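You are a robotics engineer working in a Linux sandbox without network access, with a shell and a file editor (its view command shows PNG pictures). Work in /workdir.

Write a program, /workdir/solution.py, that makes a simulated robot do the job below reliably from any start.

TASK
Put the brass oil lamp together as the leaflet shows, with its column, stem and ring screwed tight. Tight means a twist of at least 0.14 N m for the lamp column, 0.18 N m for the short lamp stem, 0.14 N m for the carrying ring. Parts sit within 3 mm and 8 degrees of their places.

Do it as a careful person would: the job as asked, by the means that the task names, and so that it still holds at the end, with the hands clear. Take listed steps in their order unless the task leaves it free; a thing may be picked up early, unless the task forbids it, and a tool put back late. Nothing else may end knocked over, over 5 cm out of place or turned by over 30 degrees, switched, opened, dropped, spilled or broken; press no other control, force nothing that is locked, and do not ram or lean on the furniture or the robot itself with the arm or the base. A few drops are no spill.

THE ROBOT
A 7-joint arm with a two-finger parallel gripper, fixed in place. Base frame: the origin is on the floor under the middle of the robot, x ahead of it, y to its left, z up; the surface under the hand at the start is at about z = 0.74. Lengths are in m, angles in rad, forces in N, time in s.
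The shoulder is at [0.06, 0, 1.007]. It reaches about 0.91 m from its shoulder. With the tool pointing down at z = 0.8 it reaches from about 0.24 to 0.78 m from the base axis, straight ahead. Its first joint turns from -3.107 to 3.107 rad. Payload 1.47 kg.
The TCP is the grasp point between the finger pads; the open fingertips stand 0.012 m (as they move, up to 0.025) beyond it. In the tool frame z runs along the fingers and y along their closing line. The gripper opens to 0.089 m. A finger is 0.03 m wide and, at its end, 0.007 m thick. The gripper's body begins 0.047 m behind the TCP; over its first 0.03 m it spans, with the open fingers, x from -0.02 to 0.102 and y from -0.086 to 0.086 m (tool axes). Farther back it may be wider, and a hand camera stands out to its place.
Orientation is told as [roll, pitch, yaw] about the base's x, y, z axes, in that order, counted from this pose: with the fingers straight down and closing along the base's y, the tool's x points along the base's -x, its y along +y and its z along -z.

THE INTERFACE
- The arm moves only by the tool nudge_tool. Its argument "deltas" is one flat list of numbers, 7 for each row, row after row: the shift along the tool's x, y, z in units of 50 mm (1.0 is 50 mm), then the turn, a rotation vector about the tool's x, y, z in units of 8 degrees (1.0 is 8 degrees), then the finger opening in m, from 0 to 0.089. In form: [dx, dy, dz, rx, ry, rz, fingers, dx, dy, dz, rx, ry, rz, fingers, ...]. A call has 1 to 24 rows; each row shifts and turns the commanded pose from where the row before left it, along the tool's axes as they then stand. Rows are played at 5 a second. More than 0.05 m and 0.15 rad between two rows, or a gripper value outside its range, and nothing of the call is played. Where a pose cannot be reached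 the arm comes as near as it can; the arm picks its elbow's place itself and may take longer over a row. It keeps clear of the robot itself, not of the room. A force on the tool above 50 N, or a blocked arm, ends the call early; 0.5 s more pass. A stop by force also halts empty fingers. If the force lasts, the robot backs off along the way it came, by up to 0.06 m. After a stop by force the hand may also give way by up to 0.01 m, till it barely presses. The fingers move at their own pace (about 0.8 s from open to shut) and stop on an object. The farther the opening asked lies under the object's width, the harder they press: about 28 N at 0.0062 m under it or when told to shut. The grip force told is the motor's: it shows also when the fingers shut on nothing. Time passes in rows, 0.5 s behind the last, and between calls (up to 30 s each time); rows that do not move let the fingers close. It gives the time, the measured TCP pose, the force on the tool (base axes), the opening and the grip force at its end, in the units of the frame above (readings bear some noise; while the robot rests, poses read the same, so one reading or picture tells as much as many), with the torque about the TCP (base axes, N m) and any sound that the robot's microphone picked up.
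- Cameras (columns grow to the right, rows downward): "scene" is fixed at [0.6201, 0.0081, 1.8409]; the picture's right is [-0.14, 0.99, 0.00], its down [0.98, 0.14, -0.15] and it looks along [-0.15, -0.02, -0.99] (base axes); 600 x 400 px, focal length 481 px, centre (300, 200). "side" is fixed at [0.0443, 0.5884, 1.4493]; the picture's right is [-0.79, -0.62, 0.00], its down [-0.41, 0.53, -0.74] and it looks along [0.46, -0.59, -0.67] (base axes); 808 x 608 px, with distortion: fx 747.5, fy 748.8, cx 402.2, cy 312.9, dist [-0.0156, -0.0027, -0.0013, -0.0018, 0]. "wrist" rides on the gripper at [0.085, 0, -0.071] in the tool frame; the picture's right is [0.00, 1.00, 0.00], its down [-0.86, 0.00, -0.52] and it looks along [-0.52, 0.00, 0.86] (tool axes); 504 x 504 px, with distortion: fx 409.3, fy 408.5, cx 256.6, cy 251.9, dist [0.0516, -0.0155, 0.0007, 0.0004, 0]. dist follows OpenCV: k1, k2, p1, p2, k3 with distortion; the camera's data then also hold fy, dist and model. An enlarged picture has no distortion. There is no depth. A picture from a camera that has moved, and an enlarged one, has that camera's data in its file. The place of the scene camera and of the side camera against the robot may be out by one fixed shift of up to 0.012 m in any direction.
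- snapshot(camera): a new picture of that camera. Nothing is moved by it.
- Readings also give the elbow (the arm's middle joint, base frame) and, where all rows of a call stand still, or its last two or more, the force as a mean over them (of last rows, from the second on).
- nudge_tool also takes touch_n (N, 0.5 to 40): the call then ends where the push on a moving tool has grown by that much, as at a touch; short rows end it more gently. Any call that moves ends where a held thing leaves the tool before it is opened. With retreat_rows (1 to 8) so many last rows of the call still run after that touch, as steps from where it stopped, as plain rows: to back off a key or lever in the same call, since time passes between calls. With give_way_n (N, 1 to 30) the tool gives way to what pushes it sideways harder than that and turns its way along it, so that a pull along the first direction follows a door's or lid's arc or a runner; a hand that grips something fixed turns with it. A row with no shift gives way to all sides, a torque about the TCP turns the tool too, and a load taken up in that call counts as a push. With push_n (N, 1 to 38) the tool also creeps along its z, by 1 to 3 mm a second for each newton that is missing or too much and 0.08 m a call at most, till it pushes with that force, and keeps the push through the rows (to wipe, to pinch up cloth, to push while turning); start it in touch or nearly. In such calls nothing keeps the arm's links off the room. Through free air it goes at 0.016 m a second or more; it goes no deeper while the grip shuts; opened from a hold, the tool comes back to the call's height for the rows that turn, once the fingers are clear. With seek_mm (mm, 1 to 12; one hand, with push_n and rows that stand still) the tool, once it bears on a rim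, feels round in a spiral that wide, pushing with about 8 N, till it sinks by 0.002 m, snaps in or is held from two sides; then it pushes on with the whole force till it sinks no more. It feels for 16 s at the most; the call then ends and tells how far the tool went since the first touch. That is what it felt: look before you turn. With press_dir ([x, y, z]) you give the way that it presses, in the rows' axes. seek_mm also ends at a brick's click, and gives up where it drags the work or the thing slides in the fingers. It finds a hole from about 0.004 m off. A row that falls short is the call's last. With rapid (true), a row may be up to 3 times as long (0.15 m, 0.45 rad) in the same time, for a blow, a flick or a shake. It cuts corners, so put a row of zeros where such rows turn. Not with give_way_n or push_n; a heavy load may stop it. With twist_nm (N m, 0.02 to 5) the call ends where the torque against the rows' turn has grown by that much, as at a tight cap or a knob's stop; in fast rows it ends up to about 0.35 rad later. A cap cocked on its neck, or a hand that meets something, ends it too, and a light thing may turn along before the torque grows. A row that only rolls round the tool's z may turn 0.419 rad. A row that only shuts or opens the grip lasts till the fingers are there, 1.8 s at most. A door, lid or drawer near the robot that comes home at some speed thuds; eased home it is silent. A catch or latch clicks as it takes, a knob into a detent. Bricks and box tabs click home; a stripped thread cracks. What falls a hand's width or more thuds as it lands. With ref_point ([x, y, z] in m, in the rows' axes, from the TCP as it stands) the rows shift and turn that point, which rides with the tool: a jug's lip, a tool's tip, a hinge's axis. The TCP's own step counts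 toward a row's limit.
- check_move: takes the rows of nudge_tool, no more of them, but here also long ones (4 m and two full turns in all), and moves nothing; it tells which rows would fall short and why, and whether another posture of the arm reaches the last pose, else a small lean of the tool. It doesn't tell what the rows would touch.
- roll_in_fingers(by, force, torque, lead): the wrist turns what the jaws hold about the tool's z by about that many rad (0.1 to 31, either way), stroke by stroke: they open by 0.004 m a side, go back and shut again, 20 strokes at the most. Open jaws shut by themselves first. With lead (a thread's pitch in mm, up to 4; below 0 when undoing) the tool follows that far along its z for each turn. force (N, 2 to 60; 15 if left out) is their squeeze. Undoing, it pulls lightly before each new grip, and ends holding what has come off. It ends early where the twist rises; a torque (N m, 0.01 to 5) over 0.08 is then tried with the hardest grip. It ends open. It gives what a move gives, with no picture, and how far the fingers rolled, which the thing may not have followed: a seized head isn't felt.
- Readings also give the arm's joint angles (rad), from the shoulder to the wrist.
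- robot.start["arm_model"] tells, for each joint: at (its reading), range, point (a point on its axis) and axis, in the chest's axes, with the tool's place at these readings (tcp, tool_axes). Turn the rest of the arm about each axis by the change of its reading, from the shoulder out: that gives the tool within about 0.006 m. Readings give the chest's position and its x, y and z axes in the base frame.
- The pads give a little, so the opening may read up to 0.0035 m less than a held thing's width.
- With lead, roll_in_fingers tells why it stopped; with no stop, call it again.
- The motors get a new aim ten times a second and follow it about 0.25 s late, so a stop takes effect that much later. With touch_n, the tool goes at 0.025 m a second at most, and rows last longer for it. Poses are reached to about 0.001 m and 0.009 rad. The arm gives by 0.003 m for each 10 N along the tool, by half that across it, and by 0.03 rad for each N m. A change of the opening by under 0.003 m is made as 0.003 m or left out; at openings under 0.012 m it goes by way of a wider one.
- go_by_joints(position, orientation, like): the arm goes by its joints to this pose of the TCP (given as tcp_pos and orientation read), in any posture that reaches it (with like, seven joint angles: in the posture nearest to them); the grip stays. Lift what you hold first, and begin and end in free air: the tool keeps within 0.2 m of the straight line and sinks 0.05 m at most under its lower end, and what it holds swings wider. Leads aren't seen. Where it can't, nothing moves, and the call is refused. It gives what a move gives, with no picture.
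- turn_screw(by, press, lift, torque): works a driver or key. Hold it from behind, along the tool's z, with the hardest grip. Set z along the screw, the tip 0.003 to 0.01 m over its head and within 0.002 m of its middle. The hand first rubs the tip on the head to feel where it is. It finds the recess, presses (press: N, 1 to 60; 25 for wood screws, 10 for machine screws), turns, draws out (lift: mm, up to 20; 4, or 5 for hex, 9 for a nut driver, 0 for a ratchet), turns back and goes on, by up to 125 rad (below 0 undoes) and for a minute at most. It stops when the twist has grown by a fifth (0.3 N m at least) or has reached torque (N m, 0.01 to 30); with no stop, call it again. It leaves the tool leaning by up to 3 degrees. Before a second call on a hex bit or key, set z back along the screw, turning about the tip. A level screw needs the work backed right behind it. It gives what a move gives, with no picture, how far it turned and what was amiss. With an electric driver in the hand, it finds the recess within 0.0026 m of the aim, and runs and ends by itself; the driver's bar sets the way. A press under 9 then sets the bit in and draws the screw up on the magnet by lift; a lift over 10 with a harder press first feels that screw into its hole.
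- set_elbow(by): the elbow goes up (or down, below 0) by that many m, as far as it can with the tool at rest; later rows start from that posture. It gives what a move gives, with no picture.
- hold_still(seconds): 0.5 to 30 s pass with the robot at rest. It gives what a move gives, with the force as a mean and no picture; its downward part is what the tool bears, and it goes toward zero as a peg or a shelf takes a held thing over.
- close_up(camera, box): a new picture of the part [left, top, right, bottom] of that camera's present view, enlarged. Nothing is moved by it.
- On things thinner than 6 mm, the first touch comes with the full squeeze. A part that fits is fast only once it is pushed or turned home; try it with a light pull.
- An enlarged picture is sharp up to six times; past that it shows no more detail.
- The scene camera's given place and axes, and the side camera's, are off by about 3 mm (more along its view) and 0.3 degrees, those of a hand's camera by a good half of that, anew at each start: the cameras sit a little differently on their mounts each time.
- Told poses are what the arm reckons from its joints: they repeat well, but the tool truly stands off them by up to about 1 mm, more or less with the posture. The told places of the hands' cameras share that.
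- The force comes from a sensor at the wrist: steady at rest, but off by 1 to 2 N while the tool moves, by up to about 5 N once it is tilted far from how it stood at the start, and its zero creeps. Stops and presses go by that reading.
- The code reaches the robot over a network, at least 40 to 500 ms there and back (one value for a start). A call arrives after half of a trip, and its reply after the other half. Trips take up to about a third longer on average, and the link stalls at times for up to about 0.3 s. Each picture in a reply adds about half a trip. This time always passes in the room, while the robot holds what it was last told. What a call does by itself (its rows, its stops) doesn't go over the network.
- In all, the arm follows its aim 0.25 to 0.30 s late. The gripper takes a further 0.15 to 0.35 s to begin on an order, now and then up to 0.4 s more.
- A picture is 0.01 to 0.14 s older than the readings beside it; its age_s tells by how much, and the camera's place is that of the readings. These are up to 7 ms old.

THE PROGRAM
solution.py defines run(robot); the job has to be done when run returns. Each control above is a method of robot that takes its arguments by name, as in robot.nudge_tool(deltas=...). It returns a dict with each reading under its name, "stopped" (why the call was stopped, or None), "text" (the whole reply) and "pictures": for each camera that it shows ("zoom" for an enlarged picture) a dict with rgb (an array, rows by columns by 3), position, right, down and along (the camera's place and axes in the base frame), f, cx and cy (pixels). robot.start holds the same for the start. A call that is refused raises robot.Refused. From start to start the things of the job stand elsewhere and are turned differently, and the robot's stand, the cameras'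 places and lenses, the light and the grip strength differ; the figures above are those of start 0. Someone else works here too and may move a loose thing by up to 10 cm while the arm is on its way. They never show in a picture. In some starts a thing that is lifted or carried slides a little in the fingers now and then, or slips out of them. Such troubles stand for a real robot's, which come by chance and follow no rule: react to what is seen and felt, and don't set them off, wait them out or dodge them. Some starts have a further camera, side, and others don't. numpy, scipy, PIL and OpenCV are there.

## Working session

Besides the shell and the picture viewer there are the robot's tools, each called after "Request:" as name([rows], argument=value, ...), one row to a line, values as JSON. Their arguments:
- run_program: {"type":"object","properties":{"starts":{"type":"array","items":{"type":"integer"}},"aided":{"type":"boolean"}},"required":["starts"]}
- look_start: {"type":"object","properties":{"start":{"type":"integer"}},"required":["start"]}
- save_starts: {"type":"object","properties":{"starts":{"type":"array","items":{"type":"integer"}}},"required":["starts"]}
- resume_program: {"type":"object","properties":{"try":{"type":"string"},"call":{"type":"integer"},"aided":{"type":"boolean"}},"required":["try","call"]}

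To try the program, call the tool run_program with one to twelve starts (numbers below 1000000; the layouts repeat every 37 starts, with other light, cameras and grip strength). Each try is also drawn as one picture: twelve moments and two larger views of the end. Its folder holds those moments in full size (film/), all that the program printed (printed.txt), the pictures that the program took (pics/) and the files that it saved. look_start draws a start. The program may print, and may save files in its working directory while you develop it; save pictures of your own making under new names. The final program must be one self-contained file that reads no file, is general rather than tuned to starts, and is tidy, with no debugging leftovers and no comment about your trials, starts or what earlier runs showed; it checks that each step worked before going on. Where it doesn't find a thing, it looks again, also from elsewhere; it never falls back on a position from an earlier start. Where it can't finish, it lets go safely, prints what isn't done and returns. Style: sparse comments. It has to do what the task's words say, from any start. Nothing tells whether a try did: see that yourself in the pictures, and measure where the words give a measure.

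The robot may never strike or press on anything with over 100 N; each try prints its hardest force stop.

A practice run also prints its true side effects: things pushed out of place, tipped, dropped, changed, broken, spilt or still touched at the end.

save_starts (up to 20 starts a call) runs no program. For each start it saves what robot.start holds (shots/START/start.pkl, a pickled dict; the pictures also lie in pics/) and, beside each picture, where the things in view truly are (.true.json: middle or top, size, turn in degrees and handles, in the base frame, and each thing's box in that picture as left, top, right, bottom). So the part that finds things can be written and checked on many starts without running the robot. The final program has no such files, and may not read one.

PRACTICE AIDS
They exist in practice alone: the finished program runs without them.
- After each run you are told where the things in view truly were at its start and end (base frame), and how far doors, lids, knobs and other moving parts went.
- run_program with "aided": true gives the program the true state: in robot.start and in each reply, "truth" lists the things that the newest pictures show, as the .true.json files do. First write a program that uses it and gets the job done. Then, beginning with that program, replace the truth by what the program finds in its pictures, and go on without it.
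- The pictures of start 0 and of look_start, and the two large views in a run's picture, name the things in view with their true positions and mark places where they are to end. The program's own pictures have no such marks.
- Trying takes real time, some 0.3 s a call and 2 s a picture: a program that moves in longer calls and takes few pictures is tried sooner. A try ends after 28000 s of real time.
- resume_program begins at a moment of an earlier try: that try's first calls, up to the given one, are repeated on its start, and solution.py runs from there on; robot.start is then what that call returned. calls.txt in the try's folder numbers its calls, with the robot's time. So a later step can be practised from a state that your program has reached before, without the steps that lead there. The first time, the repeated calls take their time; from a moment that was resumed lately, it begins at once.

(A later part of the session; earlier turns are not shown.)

```bash
cd /workdir; sed -n 1,480p src/f_job.py
```

```text
# ---------------------------------------------------------------- knowing where things are

FLAT = [0.01, 0.01, 0.0006, 0.003, 0.003]
FIXED = 1e-4
AXIAL = ('foot', 'column', 'lid', 'stem')
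ON_FONT = ('font', 'wick holder', 'shade')
HUBS = {'font': (np.eye(4), 7 * DEG), 'ring': (shift(42 * MM * Z) @ UPRIGHT, 18 * DEG)}


class Bench:
    """What is known of the things on the table, and the looks that keep it so."""

    def __init__(self, robot):
        self.things = []
        self.arm = Arm(robot, self.things)
        self.scene_error = np.zeros(3)
        self.places = np.array([self.arm.chain.shoulder * [1, 1, 0] + r * level(a * DEG) + PLANE * Z
                                for r in np.arange(0.3, 0.93, 0.015) for a in range(-76, 77, 2)])
        self.margins = np.zeros(len(self.places))
        self.emptied, self.refuted = [], []
        self.stale, self.lamp_moved, self.calibrated = True, False, False

    def loose(self, kind):
        return [t for t in self.things if t.kind == kind and not t.fitted]

    def lamp(self, *kinds):
        return [t for t in self.things if t.fitted and (t.kind in kinds or not kinds)]

    def missing(self):
        kinds = [t.kind for t in self.things]
        return [kind for kind, n in INVENTORY.items() for _ in range(n - kinds.count(kind))]

    def trial(self, pics, things, slack, reach=5 * MM, axes=np.eye(3), guess=np.eye(4)):
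        """How well these things fit the pictures at best, and the motion that takes them there."""
        copies = [Thing(t.kind, guess @ t.T) for t in things]
        score = fit(pics, copies, slack, [t for t in self.things if t not in things], reach, axes)
        return score, copies[0].T @ inverse(things[0].T)

    def unwind(self, pics, thing, score, slack, axes):
        """A fit may catch only the round body of the font or the ring; tries other turns, and gives the best score."""
        if thing.kind in HUBS and score > 0.4:
            hub, step = HUBS[thing.kind]
            start, bar = thing.T, score + 0.06
            for n in sorted(range(-10, 11), key=abs)[1:]:
                if score > 0.8:
                    break
                guess = start @ hub @ turn(n * step * Z) @ inverse(thing.T @ hub)
                turned, motion = self.trial(pics, [thing], slack, 5 * MM, axes, guess)
                if turned > bar:
                    thing.T, score, bar = motion @ thing.T, turned, turned
        return score

    def measure(self, pics, thing, reach=5 * MM):
        """Fits a loose thing to the pictures, within the ways that it can rest."""
        spin = FIXED if thing.kind in ROUND else 0.2
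        if thing.upright:
            thing.T = about(thing.centre, swung(thing.T[:3, 2], Z)) @ thing.T if not thing.aloft else thing.T
            slack, axes = FLAT + [spin], np.eye(3)
        else:
            slack, axes = [0.01, 0.01, 0.005, spin, 0.2, 0.2], frame(Z, thing.T[:3, 2], Z)[:3, :3]
        score = self.unwind(pics, thing, fit(pics, [thing], slack, self.things, reach, axes), slack, axes)
        if thing.kind == 'shade' and abs(thing.T[2, 1]) > 0.99 and thing.centre[2] < TABLE + 9 * MM:
            along = turn((heading(thing.T[:3, 2]) + np.pi / 2) * Z)
            laid = on_table('shade', shift(thing.centre) @ along @ rest_poses('shade')[0][0]) @ inverse(thing.T)
            as_laid, motion = self.trial(pics, [thing], [0.01, 0.01, FIXED, FIXED, FIXED, 0.2], 2 * MM, guess=laid)
            if not as_laid < score - 0.06:
                thing.T, score = motion @ thing.T, as_laid
        if not thing.upright and thing.points[:, 2].min() < TABLE:
            thing.T = on_table(thing.kind, thing.T)
        return score

    def slot_is_filled(self, shade, pic):
        """Whether a shade stands in this slot of its block; without a close picture, whether one was left there."""
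        place = shade.T[:3, 3]
        if pic is None:
            return all(np.linalg.norm(place - empty) > 0.03 for empty in self.emptied)
        score = self.measure([pic], shade, 7 * MM)
        if score < 0.3:
            self.emptied.append(place)
        return score > 0.65

    def detect(self, view, kinds, known, pic=None):
        found = find(view, [kind for kind in kinds if SHAPES[kind].colour in ('paper', 'wood')], known)
        for shade in [shade for t in known + found if t.kind == 'shade block' for shade in shades_in(t)]:
            others = [t for t in known + found if t.kind == 'shade']
            if (len(others) < INVENTORY['shade'] and all(np.linalg.norm(t.centre - shade.centre) > 0.03 for t in others)
                    and self.slot_is_filled(shade, pic)):
                found.append(shade)
        left = list(kinds)
        for thing in found:
            left.remove(thing.kind)
        return found + find(view, [kind for kind in left if 'brass' in SHAPES[kind].colour], known + found)

    def overview(self):
        """The table as the scene camera shows it, the arm being swung aside."""
        arm, pics = self.arm, []
        if not self.things:
            pics = arm.scene_pictures()
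            arm.slide(max(0, 1.08 - arm.T[2, 3]) * Z, step=0.04)
        for side in sorted((-1.45, 1.45), key=lambda a: abs(a - arm.q[0])):
            out = level(side)
            goals = [frame(-Z, out, arm.chain.shoulder * [1, 1, 0] + r * out + 1.08 * Z) for r in (0.46, 0.52, 0.4)]
            try:
                arm.go_to_one(goals, [0, 1, 2])
            except Setback:
                continue
            pics += arm.scene_pictures()
        pics = pics or arm.scene_pictures()
        for pic in pics:
            pic.C = shift(-self.scene_error) @ pic.C
        return plan_view(pics)

    def survey(self):
        """Finds the loose things anew. What the hand's camera has shown counts for more than this distant view."""
        view = self.overview()
        before = [t for t in self.things if not t.fitted and t is not self.arm.held
                  and view.shows(apply(t.T, t.shape.corners)).mean() > 0.7]
        self.things[:] = [t for t in self.things if t not in before]
        for new in self.detect(view, self.missing(), list(self.things)):
            same = [t for t in before if t.kind == new.kind and t.kind not in PERIOD
                    and np.linalg.norm(t.centre - new.centre) < 0.006 and t.T[:3, 2] @ new.T[:3, 2] > 0.9]
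            if sum(t.kind == new.kind and np.linalg.norm(t.centre - new.centre) < 0.015 for t in self.refuted) < 2:
                self.things.append(same[0] if same else new)
        for old in before:
            if old.kind in self.missing() and Obstacles(self.things).tree.query(old.centre)[0] > 0.012:
                self.things.append(old)
        self.margins = np.maximum(self.margins, table_margins(view, self.things, self.places))
        self.stale = False
        trace('survey; missing', self.missing(), pic=view, things=self.things)  #DBG

    def refresh(self, pic):
        """Brings the loose things that a picture from the hand shows up to date."""
        doubtful = {}
        for thing in [t for t in self.things if not t.fitted and t is not self.arm.held]:
            share = pic.shows(thing.points).mean()
            if share > 0.1:
                before = thing.T
                score = self.measure([pic], thing, 7 * MM)
                if not score > 0.6:
                    thing.T = before
                    if share > 0.7 and np.isfinite(score) and thing.kind != 'leaflet':
                        doubtful[thing] = score
        kinds = [t.kind for t in doubtful] + [kind for kind in self.missing() if kind != 'leaflet']
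        if not kinds:
            return
        known = list(doubtful)
        self.things[:] = [t for t in self.things if t not in known]
        for new in self.detect(plan_view([pic]), kinds, list(self.things), pic):
            doubtful[new] = np.nan_to_num(self.measure([pic], new, 7 * MM)) - 0.05
        trace('doubtful', [(t.kind, round(float(s), 2), t.centre) for t, s in doubtful.items()], pic=pic, things=self.things + list(doubtful))  #DBG
        for thing in sorted(doubtful, key=doubtful.get, reverse=True):
            twin = any(t.kind == thing.kind and np.linalg.norm(t.centre - thing.centre) < 0.014 for t in self.things)
            if thing.kind in self.missing() and doubtful[thing] > 0.3 and not twin:
                self.things.append(thing)
        gone = [t for t in known if t not in self.things and t.kind in self.missing()]
        self.refuted, self.stale = self.refuted + gone, self.stale or bool(gone)

    def search(self, kind):
        """Goes over the table with the hand's camera till a loose thing of this kind is found."""
        places = [r * level(a * DEG) for r, angles in ((0.4, (-60, -20, 20, 60)), (0.7, (75, 50, 25, 0, -25, -50)))
                  for a in angles]
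        for tilt, place in itertools.product((0, 0.55), places):
            try:
                self.arm.look(place + TABLE * Z, 0.45, [slanted(tilt, heading(place) + np.pi / 2)])
            except Setback:
                continue
            self.refresh(self.arm.picture())
            if self.loose(kind):
                return
        raise Missing(f'no {kind} is to be found')

    def in_sight(self, thing):
        """A test for tool poses: whether the hand's camera sees most of the thing from there."""
        points = thing.points[::len(thing.shape.points) // 30 + 1]
        others = [t for t in self.things if t not in (thing, self.arm.held) and t.points[:, 2].max() > TABLE + 0.03]

        def hidden(eye):
            return np.any([t.shape.hides(apply(inverse(t.T), points), apply(inverse(t.T), eye)) for t in others], 0)

        anyway = np.all([hidden(thing.centre - 0.3 * slanted(0.7, angle)) for angle in circle(6)], 0)
        return lambda T, q: np.mean(hidden((T @ self.arm.mount)[:3, 3]) & ~anyway) < 0.3

    def locate(self, kind, preference=lambda thing: 0):
        """Looks at a loose thing of this kind from above; gives it with the picture."""
        arm = self.arm
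        if self.stale or not self.loose(kind):
            self.survey()
        if not self.loose(kind):
            self.search(kind)
        thing = max(self.loose(kind), key=preference)
        sights = [-Z]
        if kind == 'shade' and abs(thing.T[2, 1]) < 0.5:
            sights = [slanted(0.5, heading(side * thing.T[:3, 1])) for side in (-1, 1)]
        for _ in range(2):
            arm.look(thing.centre, 0.28, sights, self.in_sight(thing))
            if arm.width < 0.012:
                arm.spread(0.05)
            self.refresh(arm.picture())
            if self.stale or not self.loose(kind):
                break
            place = thing.centre
            thing = min(self.loose(kind), key=lambda t: np.linalg.norm(t.centre - place))
            if np.linalg.norm(thing.centre - place) < 0.06:
                pic = arm.picture(thing.centre, thing.shape.radius + 0.012)
                score = self.measure([pic], thing)
                trace('locate', kind, score, thing.centre, lean(thing.T @ DOWN) / DEG, pic=pic, things=[thing])  #DBG
                if score > 0.55:
                    return thing, pic
                self.things.remove(thing)
                self.refuted.append(thing)
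                break
        raise Setback(f'the {kind} cannot be made out')

    def ground(self, foot, pic):
        """The foot stands on the table; where it seems not to, the hand's camera is off along its view."""
        error = (TABLE - foot.T[2, 3]) / pic.C[2, 2]
        foot.T = shift(error * pic.C[:3, 2]) @ foot.T
        pic.C, self.arm.lens = pic.C @ shift(error * Z), self.arm.lens @ shift(error * Z)
        trace('ground', error * 1000)  #DBG

    def calibrate(self, foot, pic):
        """Measures the foot, and how the hand's camera truly sits, from views all round it."""
        arm, pics = self.arm, [pic]
        self.ground(foot, pic)
        out = unit((foot.centre - arm.chain.shoulder) * [1, 1, 0])
        leans = np.arange(0, 41, 5) * DEG
        for height, rolls in ((0.16, (2.0, -2.0)), (0.07, (-2.0, 0, 2.0))):
            arm.go_to_one([frame(slanted(a, heading(out)), out, foot.centre) @ shift(-(height + 0.008) * Z)
                           for a in leans], 10 * leans, margin=0.015)
            for roll in rolls:
                try:
                    arm.travel(np.r_[arm.q[:6], roll], arm.T @ turn((roll - arm.q[6]) * Z))
                except Setback:
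                    continue
                pics.append(arm.picture(foot.centre, 0.085))
        scores = [self.trial([pic], [foot], FLAT + [FIXED], 4 * MM)[0] for pic in pics]
        if len(pics) < 4 or not np.min(scores) > 0.6:
            raise Setback('the foot was not seen from all round')
        told = pic.C
        score = fit(pics, [foot], [0.005, 0.005, 0.0003, 1e-3, 1e-3, FIXED], self.things, 8 * MM,
                    lens=[0.0015] * 3 + [0.004] * 3)
        trace('joint', score, np.mean(scores))  #DBG
        if not score > np.mean(scores) - 0.07:
            raise Setback('the views of the foot do not agree')
        arm.lens = arm.lens @ inverse(told) @ pic.C
        self.calibrated = True
        trace('lens', scores, arm.lens[:3, 3] * 1000, rotvec(arm.lens) / DEG, foot.T[:3, 3], self.scene_error, np.median(arm.offsets, 0) * 1000)  #DBG

    def match_cameras(self):
        """Takes the scene camera's error from where the hand's camera sees the foot."""
        for foot in self.loose('foot'):
            self.arm.look(foot.centre, 0.3)
            pic, seen = self.arm.picture(), Thing('foot', foot.T)
            if fit([pic], [seen], [0.02, 0.02, 0.005, 1e-3, 1e-3, FIXED], reach=0.022) > 0.7:
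                self.ground(seen, pic)
                self.scene_error = (foot.centre - seen.centre) * [1, 1, 0]
                for thing in self.things:
                    thing.T = shift(-self.scene_error) @ thing.T

    def track_lamp(self, pics, reach=8 * MM):
        """Fits the lamp to the pictures; its font and its ring may have turned as well."""
        core = [t for t in self.lamp(*AXIAL) if t.checked]
        score, motion = self.trial(pics, core, [reach, reach, 0.3 * MM] + [FIXED] * 3, reach)
        way = (apply(motion, core[0].centre) - core[0].centre) * [1, 1, 0]
        self.lamp_moved = not score > 0.55
        trace('track', score, way * 1000)  #DBG
        if self.lamp_moved:
            raise Setback('the lamp is not where it was')
        if np.linalg.norm(way) < 2 * MM:
            for pic in pics:
                pic.C = shift(-way) @ pic.C
        else:
            for thing in self.lamp():
                thing.T = shift(way) @ thing.T
        for part in self.lamp('font', 'ring'):
            best = (0.55, 0)
            for angle in sorted(np.arange(-80, 91, 10) * DEG, key=abs):
                score, motion = self.trial(pics, [part], [0.4 * MM] * 3 + [0.002, 0.002, 0.1], 7 * MM,
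                                           guess=about(part.centre, turn(angle * Z)))
                best = max(best, (np.nan_to_num(score), rotvec(motion)[2]))
                if best[0] > 0.75:
                    break
            trace(part.kind, 'turned', best[0], best[1] / DEG, angle / DEG)  #DBG
            for thing in self.lamp(*ON_FONT) if part.kind == 'font' else [part]:
                thing.T = about(part.centre, turn(best[1] * Z)) @ thing.T

    def find_lamp(self):
        arm, foot = self.arm, self.lamp('foot')[0]
        for take in (self.lamp_view, self.overview):
            known = [t for t in self.things if not t.fitted and np.linalg.norm(t.centre - foot.centre) > 0.2]
            for seen in find(take(), ['foot'], known):
                way = (seen.centre - foot.centre) * [1, 1, 0]
                for thing in self.lamp():
                    thing.T = shift(way) @ thing.T
                arm.look(foot.centre, 0.42)
                try:
                    return self.track_lamp([arm.picture()], 0.022)
                except Setback:
                    continue
        raise Setback('the lamp is not to be found')

    def lamp_view(self):
        self.arm.look(self.lamp('foot')[0].centre, 0.45)
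        return plan_view([self.arm.picture()])


# ---------------------------------------------------------------- the job

PITCH = 1.25 * MM
THREAD = 3 * PITCH
# For each screwed part: the twist asked for, and the width and the fingertips' height at which it is turned.
SCREWED = {'column': (0.14, 32, 56.5), 'stem': (0.18, 27, 19), 'ring': (0.14, 8, 33)}
# For each part on the lamp's axis: its height above the table, and how far it slides over the part below.
STACK = {'column': (32, 12), 'font': (92, 65.5), 'lid': (126, 31.5), 'stem': (146, 11.5), 'ring': (196, 12)}
STEPS = ['column', 'font', 'lid', 'stem', 'ring'] + ['wick holder'] * 4 + ['shade'] * 2
PATIENCE = 900
LAMP_REACH = 0.608
PROBES = [r * MM * level(angle + np.pi / 2) for r, n in ((0, 1), (1.0, 6), (2.0, 10)) for angle in circle(n)]


class Job(Bench):
    def __init__(self, robot):
        super().__init__(robot)
        self.grasp, self.tried, self.misses, self.site = None, [], 0, None
        self.vetted, self.inspected, self.aimed_at = [], False, np.zeros(3)

    def to_do(self):
        left = list(STEPS)
        for thing in self.lamp(*STEPS):
            if thing.checked:
                left.remove(thing.kind)
        return left

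    def step(self):
        unchecked = [t for t in self.lamp() if not t.checked]
        if self.arm.held and not self.lamp_moved:
            self.deliver()
        elif not self.lamp():
            self.begin()
        elif self.lamp_moved:
            self.find_lamp()
        elif unchecked and unchecked[0].kind in SCREWED and not unchecked[0].tight and not self.misses:
            self.screw(unchecked[0])
        elif unchecked:
            self.confirm(unchecked[0])
        elif self.to_vet():
            self.vet(self.to_vet()[0])
        elif self.to_do():
            self.fetch(self.to_do()[0])
        else:
            self.inspect()

    def work(self):
        """Goes step by step till the lamp is finished, or till too many steps in a row have brought nothing."""
        least, reason, idle, since = len(STEPS), None, 0, self.arm.reply['time_s']
        while self.to_do() or not self.inspected:
            if idle > 60 or self.arm.reply['time_s'] > since + PATIENCE:
                return reason or 'it made no headway'
            try:
                self.step()
            except (Setback, self.arm.robot.Refused) as setback:
                trace('SETBACK', setback)  #DBG
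                if str(setback) != reason:
                    print(f'Setback: {setback}.')
                reason = str(setback)
            idle += 1
            if len(self.to_do()) < least:
                least, reason, idle, since = len(self.to_do()), None, 0, self.arm.reply['time_s']
                self.tried, self.arm.shunned = [], []
        return None

    def give_up(self):
        """Leaves what the hand holds on the table, or else on whatever is below it."""
        for release in (self.put_down, self.lower_and_let_go):
            with contextlib.suppress(Setback, self.arm.robot.Refused):
                if self.arm.held:
                    release()

    def lower_and_let_go(self):
        self.sink(self.arm.held.points[:, 2].min() - TABLE)
        self.let_go()

    def begin(self):
        """Takes the foot as the lamp's start; one too far out to be worked on from above is brought nearer first."""
        self.arm.fingers(OPEN)
        if not self.things:
            self.survey()
            self.match_cameras()
        foot, pic = self.locate('foot')
        if not self.calibrated:
            self.calibrate(foot, pic)
        if self.distance(foot.centre) < LAMP_REACH:
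            foot.T, foot.fitted, foot.checked, self.site = shift([*foot.T[:2, 3], TABLE]), True, True, None
        elif self.spots(foot):
            self.take(foot, pic)
        else:
            self.make_room(foot)

    def distance(self, points):
        return np.linalg.norm((points - self.arm.chain.shoulder)[..., :2], axis=-1)

    def make_room(self, foot):
        """Chooses the site within reach where least is in the foot's way, and takes a part away from there."""
        places, needed = self.places, foot.shape.radius + 0.02
        others = [t for t in self.things if t is not foot]
        blocked = np.array([cKDTree(t.points).query(places)[0] < needed for t in others])
        prices = [t.shape.radius if t.kind in STEPS else np.inf for t in others]
        prices = np.where(blocked.T, prices, 0).sum(1) + 0.03 * np.linalg.norm(places - foot.centre, axis=1)
        prices[(self.margins < needed) | (self.distance(places) > LAMP_REACH)] = np.inf
        if not np.isfinite(prices.min()):
            self.stale = True
            raise Setback('there is no room for the foot within reach')
        self.site, part = places[prices.argmin()], others[blocked[:, prices.argmin()].argmax()]
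        trace('NOTE room', self.site, prices.min(), part.kind, part.centre)  #DBG
        self.take(*self.locate(part.kind, lambda t: -np.linalg.norm(t.centre - part.centre)))

    def to_vet(self):
        early = len(self.lamp()) == 1
        return [t for t in self.things if early and t.kind in STEPS[1:] and t not in self.vetted]

    def vet(self, thing):
        """Moves a part away early if the finished lamp would be in the way of taking it."""
        foot = self.lamp('foot')[0].T[:3, 3]
        planned = [Thing(kind, shift(foot + height * MM * Z) @ turn((heading(foot) + np.pi / 2) * Z))
                   for kind, (height, _) in STACK.items()]

        def cost(part, more):
            return grasp_cost(self.arm, part, Obstacles([t for t in self.things if t is not part] + more))

        self.vetted.append(thing)
        if cost(thing, planned) > 3:
            thing, pic = self.locate(thing.kind, lambda t: -np.linalg.norm(t.centre - thing.centre))
            trace('NOTE vet', thing.kind, thing.centre, cost(thing, planned), cost(thing, []))  #DBG
            if cost(thing, planned) > min(cost(thing, []) + 1, 20):
                if len(self.tried) < 4:
                    self.vetted.pop()
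                self.take(thing, pic)

    # ------------------------------------------------------------ taking and putting down

    def failures(self, thing):
        return sum(np.linalg.norm(T[:3, 3] - thing.centre) < 0.03 for T in self.tried)

    def fetch(self, kind):
        def ease(thing):
            return thing.aloft - np.linalg.norm(thing.centre - self.arm.chain.shoulder) - 0.15 * self.failures(thing)

        try:
            self.take(*self.locate(kind, ease))
        except Missing:
            self.presume(kind)
            raise

    def presume(self, kind):
        """Takes a missing part to have fallen into the seat last aimed at, till a look says otherwise."""
        thing = Thing(kind, min(self.seats(kind), key=lambda seat: np.linalg.norm(seat.T[:3, 3] - self.aimed_at)).T)
        thing.fitted, self.misses = True, 1
        self.things.append(thing)

    def take(self, thing, pic):
        """Picks a thing up, or draws it into the open first; for one that could roll away that is the last resort."""
        arm, tried, spots = self.arm, self.tried, self.spots(thing)
        grasp = plan(arm, thing, self.seats(thing.kind), tried) or plan(arm, thing, spots, tried)
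        if grasp is None:
            tried.append(shift(thing.centre))
            if self.failures(thing) > 5 * thing.rolls and len(tried) % 6 and self.drag(thing):
                return
            grasp = plan(arm, thing, spots, tried, thorough=True)
        if grasp is None:
            raise Setback(f'the {thing.kind} cannot be taken where it lies')
        tried.append(thing.T @ grasp.G)
        self.pick(thing, grasp, pic)

    def ways_out(self, thing):
        """Free ways over the table, the best first, that bring the thing toward the open and within easy reach.

        A thing that leans on a block could take it along, so it is drawn off the block, and only a short way.
        """
        points, out = thing.points[::len(thing.shape.points) // 150 + 1], thing.centre - self.arm.chain.shoulder
        others = [t for t in self.things if t is not thing
```

```bash
cd /workdir; sed -n 480,940p src/f_job.py
```

```text
        others = [t for t in self.things if t is not thing
                  and np.linalg.norm(t.centre - thing.centre) < t.shape.radius + thing.shape.radius + 0.3]
        steps, table = np.arange(0.015, 0.16, 0.015)[:, None], cKDTree(self.places)

        def room(ways):
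            there = (points + ways[:, None]).reshape(-1, 3)
            depths = [t.shape.depth(apply(inverse(t.T), there)).reshape(len(ways), -1).max(1) for t in others]
            return np.column_stack([self.margins[table.query(thing.centre + ways)[1]] - 0.03, *np.negative(depths)])

        def overlap(way):
            return max([0] + [(t.shape.corners.max(0) - abs(apply(inverse(t.T), points + way)))[:, :2].min(1).max()
                              for t in others if t.shape.colour == 'wood'])

        def merits(ways):
            gaps, far = room(ways), np.linalg.norm((out + ways)[:, :2], axis=1)
            free = np.logical_and.accumulate((gaps >= least).all(1))
            return (np.minimum(gaps[:, 1:] - 0.045, 0).sum(1) - 0.4 * np.maximum(far - 0.55, 0))[free]

        def merit(way, there):
            later = merits(way - 1.5 * steps[::2] * unit((out + way) * [1, 1, 0])).max(initial=-np.inf) - 0.015
            beyond = np.linalg.norm((out + way)[:2]) - max(np.linalg.norm(out[:2]), 0.72)
            across = thing.rolls * np.linalg.norm(np.cross(way, thing.T[:3, 2]))
            return max(there, later) - 1.5 * max(beyond, 0) - 8 * overlap(way) - across + 0.02 * np.linalg.norm(way)

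        least, found = np.minimum(room(np.zeros((1, 3))), 3 * MM) - 0.7 * MM, []
        for ways in (steps[:3 if overlap(0) > 2 * MM else None] * level(a) for a in circle(48) + len(self.tried)):
            rated = [(merit(way, there), *way) for way, there in zip(ways, merits(ways))]
            found += [max(rated)] if rated else []
        trace('NOTE ways', np.round(sorted(found, reverse=True)[:4], 3).tolist())  #DBG
        return [np.array(way) for _, *way in sorted(found, reverse=True)]

    def drag(self, thing):
        """Presses the shut fingertips on a thing and draws it into the open; gives whether there was a way."""
        arm, obstacles, boxes = self.arm, self.arm.obstacles(thing), hand_boxes(0)
        top = min(thing.points, key=lambda point: np.linalg.norm((point - thing.centre)[:2]) - point[2])
        goals = []
        for tilt, angle, roll in itertools.product((0, 20, 32, 44, 56), circle(18), circle(4)):
            T = frame(slanted(tilt * DEG, angle), level(angle + roll), top)
            tips = apply(T, box_corners(boxes[:2]).reshape(-1, 3))
            goals.append(shift(top + 0.03 * Z - tips[tips[:, 2] < tips[:, 2].min() + MM].mean(0)) @ T)

        def clear(hover, q):
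            """On a long way the fingers must stay clear even if they slip off the thing, down to the table."""
            path = [shift(share * way - 0.03 * Z) @ hover for share in np.linspace(0, 1, 12)]
            slip = shift((TABLE - top[2]) * (np.linalg.norm(way) > 0.046) * Z)
            return arm.follows(q, path, obstacles) and all(
                obstacles.hand_gap(T, boxes[4:]) > 6 * MM and obstacles.hand_gap(slip @ T, boxes[:4]) > 0 for T in path)

        arm.fingers(0)
        ways = self.ways_out(thing)
        for way in ways[:10] + [0.03 * unit(way) for way in ways[:4]]:
            try:
                arm.go_to_one(goals, 2 * lean(np.array(goals)), 0.015, clear)
            except Setback:
                continue
            trace('NOTE drag', thing.kind, top, way, lean(arm.T) / DEG)  #DBG
            if self.sink(0.046):
                arm.slide(way, step=0.008, push_n=5, press_dir=(-Z @ arm.T[:3, :3]).tolist())
                thing.T = shift(way) @ thing.T
                trace('dragged', arm.reply['ft_force'], arm.T[:3, 3])  #DBG
            arm.slide(0.04 * Z)
            return True
        return False

    def pick(self, thing, grasp, pic):
        arm, self.grasp = self.arm, grasp
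        arm.spread(grasp.opening)
        arm.go_near(grasp.q, thing.T @ grasp.G @ shift(-BACK_OFF * Z))
        if arm.opening != grasp.opening:
            arm.fingers(grasp.opening)
        before = thing.centre
        close = arm.picture(thing.centre, thing.shape.radius + 0.012)
        self.measure([pic, close], thing, 3 * MM)
        score = fit([close], [thing], [MM, MM, 0.3 * MM] + [0.004] * 3, self.things, 2 * MM)
        trace('pick', thing.kind, score, (thing.centre - before) * 1000, 'lean', lean(arm.T) / DEG, grasp.pad, grasp.width, arm.q, pic=close, things=[thing])  #DBG
        if score < 0.5 or np.linalg.norm(thing.centre - before) > 6 * MM:
            raise Setback(f'the {thing.kind} is not where it was')
        goal = thing.T @ grasp.G
        lowest = apply(goal, box_corners(grasp.shut[:2]))[..., 2].min()
        goal = shift(max(0, TABLE + 1.0 * MM - lowest) * Z) @ goal
        arm.move(goal @ shift(-0.035 * Z), rest=0)
        if arm.move(goal, step=0.004, touch_n=7) and np.linalg.norm(arm.T[:3, 3] - goal[:3, 3]) > 2.5 * MM:
            self.let_go()
            raise Setback(f'the hand met something on its way to the {thing.kind}')
        if thing.flat:
            self.feel_for_table()
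        arm.fingers(0)
        trace('shut', arm.width, arm.reply['grip_force'], arm.reply['ft_force'], (arm.T[:3, 3] - goal[:3, 3]) * 1000)  #DBG
        if not -4.5 * MM < arm.width - grasp.width < 2.5 * MM:
            self.let_go()
            raise Setback(f'the fingers missed the {thing.kind}')
        arm.hold = inverse(arm.T) @ thing.T
        arm.hold[1, 3] = inverse(grasp.G)[1, 3]
        arm.held, arm.held_width = thing, arm.width
        self.misses = 0
        if thing.kind == 'shade':
            self.emptied.append(thing.T[:3, 3])
        arm.slide((0.08 if thing.aloft else 0.04) * Z, step=0.01)
        self.check_hold()

    def feel_for_table(self):
        """Sets the fingertips so that they just brush the table when shut; they reach farther as they close."""
        arm = self.arm
        growth = (fingertip(self.grasp.width) - fingertip(arm.width)) * np.cos(lean(arm.T))
        z0 = arm.T[2, 3]  #DBG
        if self.sink(growth + 5 * MM):
            trace('NOTE table', (arm.T[2, 3] - z0) * 1000, growth * 1000, arm.reply['ft_force'])  #DBG
            arm.slide((growth - 0.4 * MM) * Z)

    def check_hold(self):
        """Measures how the thing lies in the fingers; a plate held by its faces shows the camera too little."""
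        arm, thing, grasp = self.arm, self.arm.held, self.grasp
        if grasp.width < 3 * MM:
            return
        pics, axes = [arm.picture(thing.centre, thing.shape.radius + 0.012)], arm.T[:3, :3]
        score, motion = self.trial(pics, [thing], [0.6 * MM, 0.3 * MM, 0.6 * MM, 0.006, 0.015, 0.006], 2 * MM, axes)
        firm = score  #DBG
        pivot, bar = apply(arm.T, (grasp.pad[0], 0, fingertip(grasp.width) - grasp.pad[1])), score + 0.06
        for angle, drop in itertools.product((0, -12, 12, -25, 25, -40, 40), (0, 0.007)):
            if not score < 0.88:
                break
            guess = shift(-drop * Z) @ about(pivot, turn(angle * DEG * axes[:, 1]))
            slid = self.trial(pics, [thing], [4 * MM, 0.5 * MM, 4 * MM, 0.02, 0.15, 0.02], 5 * MM, axes, guess)
            if slid[0] > bar:
                score, motion = slid
                bar = score + 0.02
        was = Thing(thing.kind, thing.T)  #DBG
        thing.T = motion @ thing.T
        score = self.unwind(pics, thing, score, [MM] * 3 + [0.05] * 3, axes)
        trace('hold', thing.kind, firm, score, (thing.centre - was.centre) @ axes * 1000, rotvec(thing.T @ inverse(was.T)) @ axes / DEG, arm.width, pic=pics[0], things=[thing])  #DBG
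        if score < 0.6:
            thing.T, self.misses = arm.T @ arm.hold, self.misses + 2
            raise Setback(f'the {thing.kind} is not seen in the fingers')
        arm.hold = inverse(arm.T) @ thing.T
        grasp.G = inverse(arm.hold)

    def let_go(self):
        arm = self.arm
        arm.held = None
        arm.fingers(self.grasp.opening)
        arm.slide(4 * MM * Z, rest=0)
        arm.move(arm.T @ shift(-BACK_OFF * Z), step=0.012)

    def spots(self, thing, rest=None):
        """Free places on the table, within easy reach, where the thing could rest."""
        places, margins = self.places, self.margins - thing.shape.radius
        room = self.arm.obstacles(thing).tree.query(places)[0] - thing.shape.radius
        if self.site is not None and thing.kind != 'foot':
            room = np.minimum(room, np.linalg.norm(places - self.site, axis=1) - 0.1 - thing.shape.radius)
        out = self.distance(places)
        prices = 25 * np.maximum(0.06 - room, 0) + 30 * np.maximum(0.06 - margins, 0) + 6 * np.maximum(out - 0.53, 0)
        prices += np.linalg.norm(places - thing.centre, axis=1)
        prices[(np.minimum(room, margins) < 0.012) | (out > (LAMP_REACH if thing.kind == 'foot' else 0.635))] = np.inf
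        rest, seats, chosen = resting(thing) if rest is None else rest, [], []
        for i in np.argsort(prices):
            if np.isfinite(prices[i]) and len(chosen) < 5 and all(np.linalg.norm(places[i] - p) > 0.06 for p in chosen):
                chosen.append(places[i])
                for angle in circle(12):
                    T = on_table(thing.kind, shift(places[i]) @ turn(angle * Z) @ rest)
                    seats.append(Seat(T, 0.0, 2 * MM, prices[i] + 1.0 * (1 + T[:3, 2] @ unit(places[i] * [1, 1, 0]))))
        return seats

    def placing(self, seats):
        return best_placing(self.arm, [(0, self.grasp)], seats, self.arm.obstacles(), least=MM)[2] if seats else None

    def put_down(self):
        """Sets the held thing down on the table."""
        arm, thing, grasp = self.arm, self.arm.held, self.grasp
        hanging = swung(arm.T[:3, 2], -Z) @ shift(-thing.centre) @ thing.T
        raised = [Seat(seat.above(0.01), 0.0, price=seat.price) for seat in self.spots(thing, hanging)]
        seat = self.placing(self.spots(thing)) or self.placing(raised)
        if seat is None:
            raise Setback(f'there is no place to put the {thing.kind} down')
        arm.go_near(seat.q, seat.above(STANDOFF) @ grasp.G)
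        arm.move(seat.above(8 * MM) @ grasp.G, step=0.012)
        arm.slide(-0.024 * Z, step=1.5 * MM, touch_n=4, rest=0)
        thing.T = on_table(thing.kind, shift(thing.centre) @ resting(thing))
        trace('put down', thing.kind, thing.centre)  #DBG
        self.let_go()

    # ------------------------------------------------------------ fitting parts

    def seats(self, kind):
        if not self.lamp() or kind != self.to_do()[0]:
            return []
        foot = self.lamp('foot')[0].T
        if kind in STACK:
            height, entry = np.multiply(STACK[kind], MM)
            free = THREAD * (kind in SCREWED)
            across = heading(foot[:3, 3] - self.arm.chain.shoulder) + np.pi / 2
            return [Seat(shift(foot[:3, 3] + (height + free) * Z) @ turn(a * Z), entry - free,
                         price=(kind == 'font') * abs(wrap(a - across, np.pi))) for a in circle(24)]
        taken = [t.T[:2, 3] for t in self.lamp(kind)]
        empty = [T for T in self.sockets(kind) if all(np.linalg.norm(place - T[:2, 3]) > 0.02 for place in taken)]
        if kind == 'wick holder':
            return [Seat(T @ turn(a * Z), 12 * MM, 2 * MM) for T in empty for a in circle(18)]
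        return [Seat(T @ turn(a * Z), 16.5 * MM) for T in empty for a in circle(2)]

    def sockets(self, kind):
        """The places on the font of the wick holders, or of the shades."""
        places, height = (CUPS, 24 * MM) if kind == 'wick holder' else (SLOTS, 19.7 * MM)
        return [self.lamp('font')[0].T @ T @ shift(height * Z) for T in places]

    def deliver(self):
        arm, thing = self.arm, self.arm.held
        seat = self.placing(self.seats(thing.kind)) if self.misses < 4 else None
        if seat is None:
            return self.put_down()
        self.misses, self.aimed_at = self.misses + 1, seat.T[:3, 3]
        self.aim(seat)
        if not self.insert(seat):
            arm.slide((seat.entry + HOVER - self.height_over(seat)) * Z, step=0.005)
            raise Setback(f'the {thing.kind} does not go in')
        self.lamp_moved = thing.kind in SCREWED and np.linalg.norm((thing.T - seat.T)[:2, 3]) > 3 * MM
        thing.T, thing.fitted, self.misses, self.inspected = seat.T, True, 0, False
        if thing.kind == 'shade' and self.grasp.width > 3 * MM:
            self.stand_up(thing)
        self.let_go()

    def stand_up(self, shade):
        """A shade may tip against the wall of its slot as the fingers open; they then take it and set it upright."""
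        arm, start, axis = self.arm, self.arm.T, shade.T[:3, 0]

        def tipped(angle):
            return about(apply(shade.T, 4 * MM * Z), turn(angle * axis))

        arm.held = None
        for again in range(4):
            arm.fingers(self.grasp.opening)
            pic = arm.picture(shade.centre, 0.06)
            pic.cluttered = True
            fits = [self.trial([pic], [shade], [MM] * 3 + [0.03] * 3, 3 * MM, guess=tipped(angle))
                    for angle in (0, -3 * DEG, 3 * DEG)]
            score, motion = max(fits, key=lambda result: np.nan_to_num(result[0]))
            tilt = rotvec(motion) @ axis
            trace('NOTE tipped', score, tilt / DEG, pic=pic, things=[Thing('shade', motion @ shade.T)])  #DBG
            if not (score > 0.8 and 1.7 * DEG < abs(tilt) < 7 * DEG):
                return
            if again:
                arm.move(start, step=0.003)
            arm.fingers(0)
            arm.move(tipped(-tilt) @ arm.T, step=0.002, touch_n=5)

    def aim(self, seat):
        """Brings the held part over its seat, measuring both on the way."""
        arm, grasp, kind = self.arm, self.grasp, self.arm.held.kind
        arm.go_near(seat.q, seat.above(seat.entry + STANDOFF) @ grasp.G)
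        planned, pics = grasp.G, []
        for height, radius in ((STANDOFF, 0.075), (HOVER, 0.06)):
            if pics:
                arm.move(seat.above(seat.entry + height) @ grasp.G, step=0.012)
            pics.append(arm.picture(seat.above(seat.entry)[:3, 3], radius))
            self.check_hold()
            if (np.linalg.norm(rotvec(inverse(planned) @ grasp.G)) > 4 * DEG
                    or np.linalg.norm(planned[:3, 3] - grasp.G[:3, 3]) > 3 * MM):
                self.misses -= 0.5
                raise Setback(f'the {kind} has shifted in the fingers')
        parts = self.lamp() if kind in STACK else self.lamp('font')
        slack = [2 * MM, 2 * MM, 0.4 * MM] + ([FIXED] * 3 if kind in STACK else [0.004, 0.004, 0.03])
        score, motion = self.trial(pics, parts, slack, 3 * MM)
        trace('target', score, (apply(motion, seat.T[:3, 3]) - seat.T[:3, 3]) * 1000, rotvec(motion) / DEG, arm.q, pic=pics[-1], things=[Thing(t.kind, motion @ t.T) for t in parts] + [arm.held])  #DBG
        if score < 0.45:
            self.lamp_moved = True
            arm.slide(STANDOFF * Z)
            raise Setback('the lamp is not where it was')
        if np.isfinite(score):
            seat.T = motion @ seat.T

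    def height_over(self, seat):
        return self.arm.held.T[2, 3] - seat.T[2, 3]

    def sink(self, by):
        """Lowers the hand by so much at most; gives whether it met something."""
        far = by > 0.02
        return bool(self.arm.slide(-by * Z, step=(2.5 if far else 1.2) * MM, touch_n=6 if far else 4, rest=0))

    def insert(self, seat):
        """Gives whether the held part went into its seat.

        Feeling round on a beak would drag the lamp along, so there a part that catches is lifted and tried beside.
        """
        central = self.arm.held.kind in STACK
        for offset in PROBES[:1 if central else None]:
            if offset.any(): trace('PROBE', offset * 1000)  #DBG
            for _ in range(2):
                self.arm.move(seat.above(seat.entry + 2.5 * MM) @ shift(offset) @ self.grasp.G, step=0.005)
            if self.lower(seat, seeks=3 * central):
                return self.height_over(seat) > -2.7 * MM
        return False

    def lower(self, seat, seeks):
        """Lowers the held part, feeling round at most so often where it catches; gives whether it got down."""
        arm = self.arm
        slack = (4.5 if arm.held.kind in SCREWED else 2.5) * MM
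        for way in (min(seat.entry + 4.5 * MM, 0.015), None, None, None, None):
            caught = self.sink(way or self.height_over(seat) + 3.5 * MM)
            height = self.height_over(seat)
            trace('sink', caught, height * 1000, arm.reply['ft_force'], arm.reply['wrist_torque'], (arm.held.T[:2, 3] - seat.T[:2, 3]) * 1000)  #DBG
            if caught and height > seat.fall + slack:
                if not seeks:
                    break
                seeks -= 1
                arm.play([np.zeros(6)] * 2, push_n=8, seek_mm=3, press_dir=(-Z @ arm.T[:3, :3]).tolist())
                trace('SEEK', height * 1000, self.height_over(seat) * 1000, (arm.held.T[:3, 3] - seat.T[:3, 3]) * 1000, arm.reply['stopped'])  #DBG
                if self.height_over(seat) > height - 1.5 * MM:
                    break
            if self.height_over(seat) <= seat.fall + (slack if caught else MM):
                return True
        return False

    # ------------------------------------------------------------ screwing

    def twist(self, thing, angle, rest=0, **options):
        """Turns the gripped part along its thread; gives whether a rising torque stopped that."""
        arm, start, n = self.arm, self.arm.T, int(angle / 0.35) + 1
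        row = np.array([0, 0, PITCH / (2 * np.pi), 0, 0, 1]) * angle / n
        stopped = arm.play([row] * n + [np.zeros(6)] * rest, **options)
        turned = wrap(rotvec(inverse(start) @ arm.T)[2] - angle / 2) + angle / 2
        left = thing.T[2, 3] - self.proper_place(thing)[2, 3]
        thing.T = shift(-min(turned * PITCH / (2 * np.pi), left) * Z) @ thing.T @ turn(-turned * Z)
        trace('twist', angle, turned, arm.reply['wrist_torque'], arm.reply['ft_force'], arm.T[:3, 3] * 1000, arm.width, arm.q[6])  #DBG
        return 'torque' in (stopped or '')

    def tighten(self, thing, zero):
        """Turns on in small steps, reading the twist at rest. Pressing down keeps the foot still.

        The twist passes through the threads below, which a stroke may have slackened, so it has to do for them too.
        """
        arm, twists, tight = self.arm, [], False
        needed = 1.35 * max(SCREWED[part.kind][0] for part in self.lamp(*SCREWED))
        arm.slide(-2 * MM * Z)
        while not tight and len(twists) < 26 and arm.q[6] < 2.85:
            self.twist(thing, 0.04, rest=2)
            twists.append(arm.reply['wrist_torque'][2] - zero)
            tight = twists[-1] >= 1.25 * needed or (len(twists) > 2 and min(twists[-3:]) >= needed)
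        trace('NOTE tight', thing.kind, tight, needed, zero, np.round(twists, 2))  #DBG
        arm.slide(2 * MM * Z)
        if tight:
            print(f'The {thing.kind} is tight at {twists[-1]:.2f} N m.')
        return tight

    def screw(self, thing):
        """Turns a part home from above, stroke by stroke, and tightens it."""
        arm = self.arm
        _, width, tips = SCREWED[thing.kind]
        width, flat = width * MM, thing.kind == 'ring'
        clear, rise = 0.058 if flat else width + 0.012, 0.07 if thing.kind == 'column' else 0.045

        def grip(across, higher=0.0):
            return frame(-Z, across, thing.T[:3, 3] + (tips * MM + fingertip(width) + higher) * Z)

        yaw = heading(thing.T[:3, 3] - arm.chain.shoulder) + (0.4 if flat else 2.7)
        if flat:
            yaw -= (yaw - heading(thing.T[:3, 0])) % np.pi
        self.misses += 1
        arm.fingers(clear)
        arm.go_to_one([grip(level(yaw), rise)], [0], margin=0.004)
        try:
            arm.move(grip(level(yaw), 0.008), step=0.015)
            if arm.move(grip(level(yaw)), step=0.002, touch_n=5) and arm.T[2, 3] > grip(X, 2.5 * MM)[2, 3]:
                raise Setback(f'the {thing.kind} stands too high to be screwed')
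            snug = False
            for _ in range(16 if flat else 10):
                zero = arm.reply['wrist_torque'][2]
                arm.fingers(0)
                if not -4.5 * MM < arm.width - width < 3 * MM:
                    raise Setback(f'the fingers missed the {thing.kind}')
                if snug:
                    thing.tight, snug = self.tighten(thing, zero), False
                    if thing.tight:
                        return
                else:
                    snug = self.twist(thing, 2.8 - arm.q[6], twist_nm=0.1)
                arm.fingers(clear)
                back = np.pi * (arm.q[6] > 0.35) if flat else max(arm.q[6] - 1.5, 0) if snug else arm.q[6] + 2.8
                n = int(back / 0.41) + 1
                arm.play([np.array([0, 0, -3 * MM, 0, 0, 0])] + [np.array([0, 0, 0, 0, 0, -back / n])] * n)
                arm.move(grip(arm.T[:3, 0]), rest=2 * snug)
            raise Setback(f'the {thing.kind} does not get tight')
        finally:
            arm.fingers(clear)
            arm.slide(rise * Z)

    # ------------------------------------------------------------ checking

    def proper_place(self, thing):
        """Where a fitted part belongs, turned as it is."""
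        if thing.kind not in STACK:
            ways = [T[:3, 3] - thing.T[:3, 3] for T in self.sockets(thing.kind)]
            return shift(min(ways, key=np.linalg.norm)) @ thing.T
        place = self.lamp('foot')[0].T[:3, 3] + STACK[thing.kind][0] * MM * Z
        return shift(place) @ turn(heading(thing.T[:3, 0]) * Z)

    def sits_right(self, pic, thing):
        guess = self.proper_place(thing) @ inverse(thing.T)
        spin = FIXED if thing.kind in ROUND else 0.1
        play, tilt = (0.4 * MM, 0.01) if thing.kind in STACK else (1.5 * MM, 0.04)
        score, motion = self.trial([pic], [thing], [play, play, 4 * MM, tilt, tilt, spin], guess=guess)
        off = (motion @ thing.T)[:3, 3] - (guess @ thing.T)[:3, 3]
        trace('sits', thing.kind, score, off * 1000, rotvec(motion @ inverse(guess)) / DEG, pic=pic, things=[Thing(thing.kind, motion @ thing.T)])  #DBG
        leans = thing.kind == 'shade' and lean(motion @ thing.T @ DOWN) > 2.4 * DEG
        return score > 0.7 and np.linalg.norm(off) < 3 * MM and not leans

    def side_look(self, thing, angles, distance=0.25, margin=0.02):
        arm = self.arm
        arm.look(thing.centre, distance, [slanted(45 * DEG, angle) for angle in angles], self.in_sight(thing))
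        pics = [arm.picture(), arm.picture(thing.centre, thing.shape.radius + margin)]
        self.track_lamp(pics)
        pics[1].cluttered = True
        return pics[1]

    def confirm(self, thing):
        """Looks whether a part sits in its place; one that does not is screwed on, taken off or sought."""
        pics, angles = [], circle(12)
        for _ in range(2):
            pics.append(self.side_look(thing, angles))
            if self.sits_right(pics[-1], thing) and (thing.tight or thing.kind not in SCREWED):
                thing.T, thing.checked = self.proper_place(thing), True
                return
            angles = heading(pics[-1].C[:3, 2]) + np.array([-1.5, 1.5])
        thing.T, slack = self.proper_place(thing), [4 * MM, 4 * MM, 6 * MM, 0.15, 0.15, 0.15]
        fits = [self.trial(pics, [thing], slack, 7 * MM, guess=shift(height * Z))
                for height in np.arange(0, 0.07 if thing.kind == 'font' else 0.035, 0.007)]
        score, motion = max(fits, key=lambda result: np.nan_to_num(result[0]))
        trace('NOTE astray', thing.kind, score, (motion @ thing.T)[:3, 3] - thing.T[:3, 3], rotvec(motion) / DEG, pic=pics[-1], things=[Thing(thing.kind, motion @ thing.T)])  #DBG
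        self.misses = 0
        if not score > 0.78:
            self.things.remove(thing)
        elif thing.kind in SCREWED and (motion @ thing.T)[2, 3] < thing.T[2, 3] + THREAD + 3 * MM:
            thing.T, thing.tight = shift(max((motion @ thing.T - thing.T)[2, 3], 0) * Z) @ thing.T, False
        else:
            thing.T, thing.fitted = motion @ thing.T, False
        raise Setback(f'the {thing.kind} does not sit in its place')

    def inspect(self):
        """Looks the lamp over from two sides; a part that is not seen in its place has to be confirmed anew."""
        stem, doubtful = self.lamp('stem')[0], self.lamp('ring', 'wick holder', 'shade')
        for side in (-1, 1):
            pic = self.side_look(stem, [heading(stem.centre) + 0.8 * side], 0.33, 0.11)
            doubtful = [thing for thing in doubtful if not self.sits_right(pic, thing)]
        for thing in doubtful:
            thing.checked = False
        trace('NOTE inspect', [t.kind for t in doubtful])  #DBG
        self.inspected = True


def resting(thing):
    """The thing's nearest way of resting on a bare table, round the origin."""
    axis = thing.T[:3, 2]
    stands = thing.kind not in LYING or (axis[2] > 0.7 and thing.kind != 'ring')
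    tilt = 0 if stands else LYING[thing.kind] * DEG
    return swung(axis, -slanted(tilt, heading(-axis))) @ shift(-thing.centre) @ thing.T


def run(robot):
    job = Job(robot)
    trace(job=job)  #DBG
    reason = job.work()
    if reason:
        job.give_up()
        print(f'Not done: {", ".join(job.to_do()) or "the last look"}; {reason}.')
```

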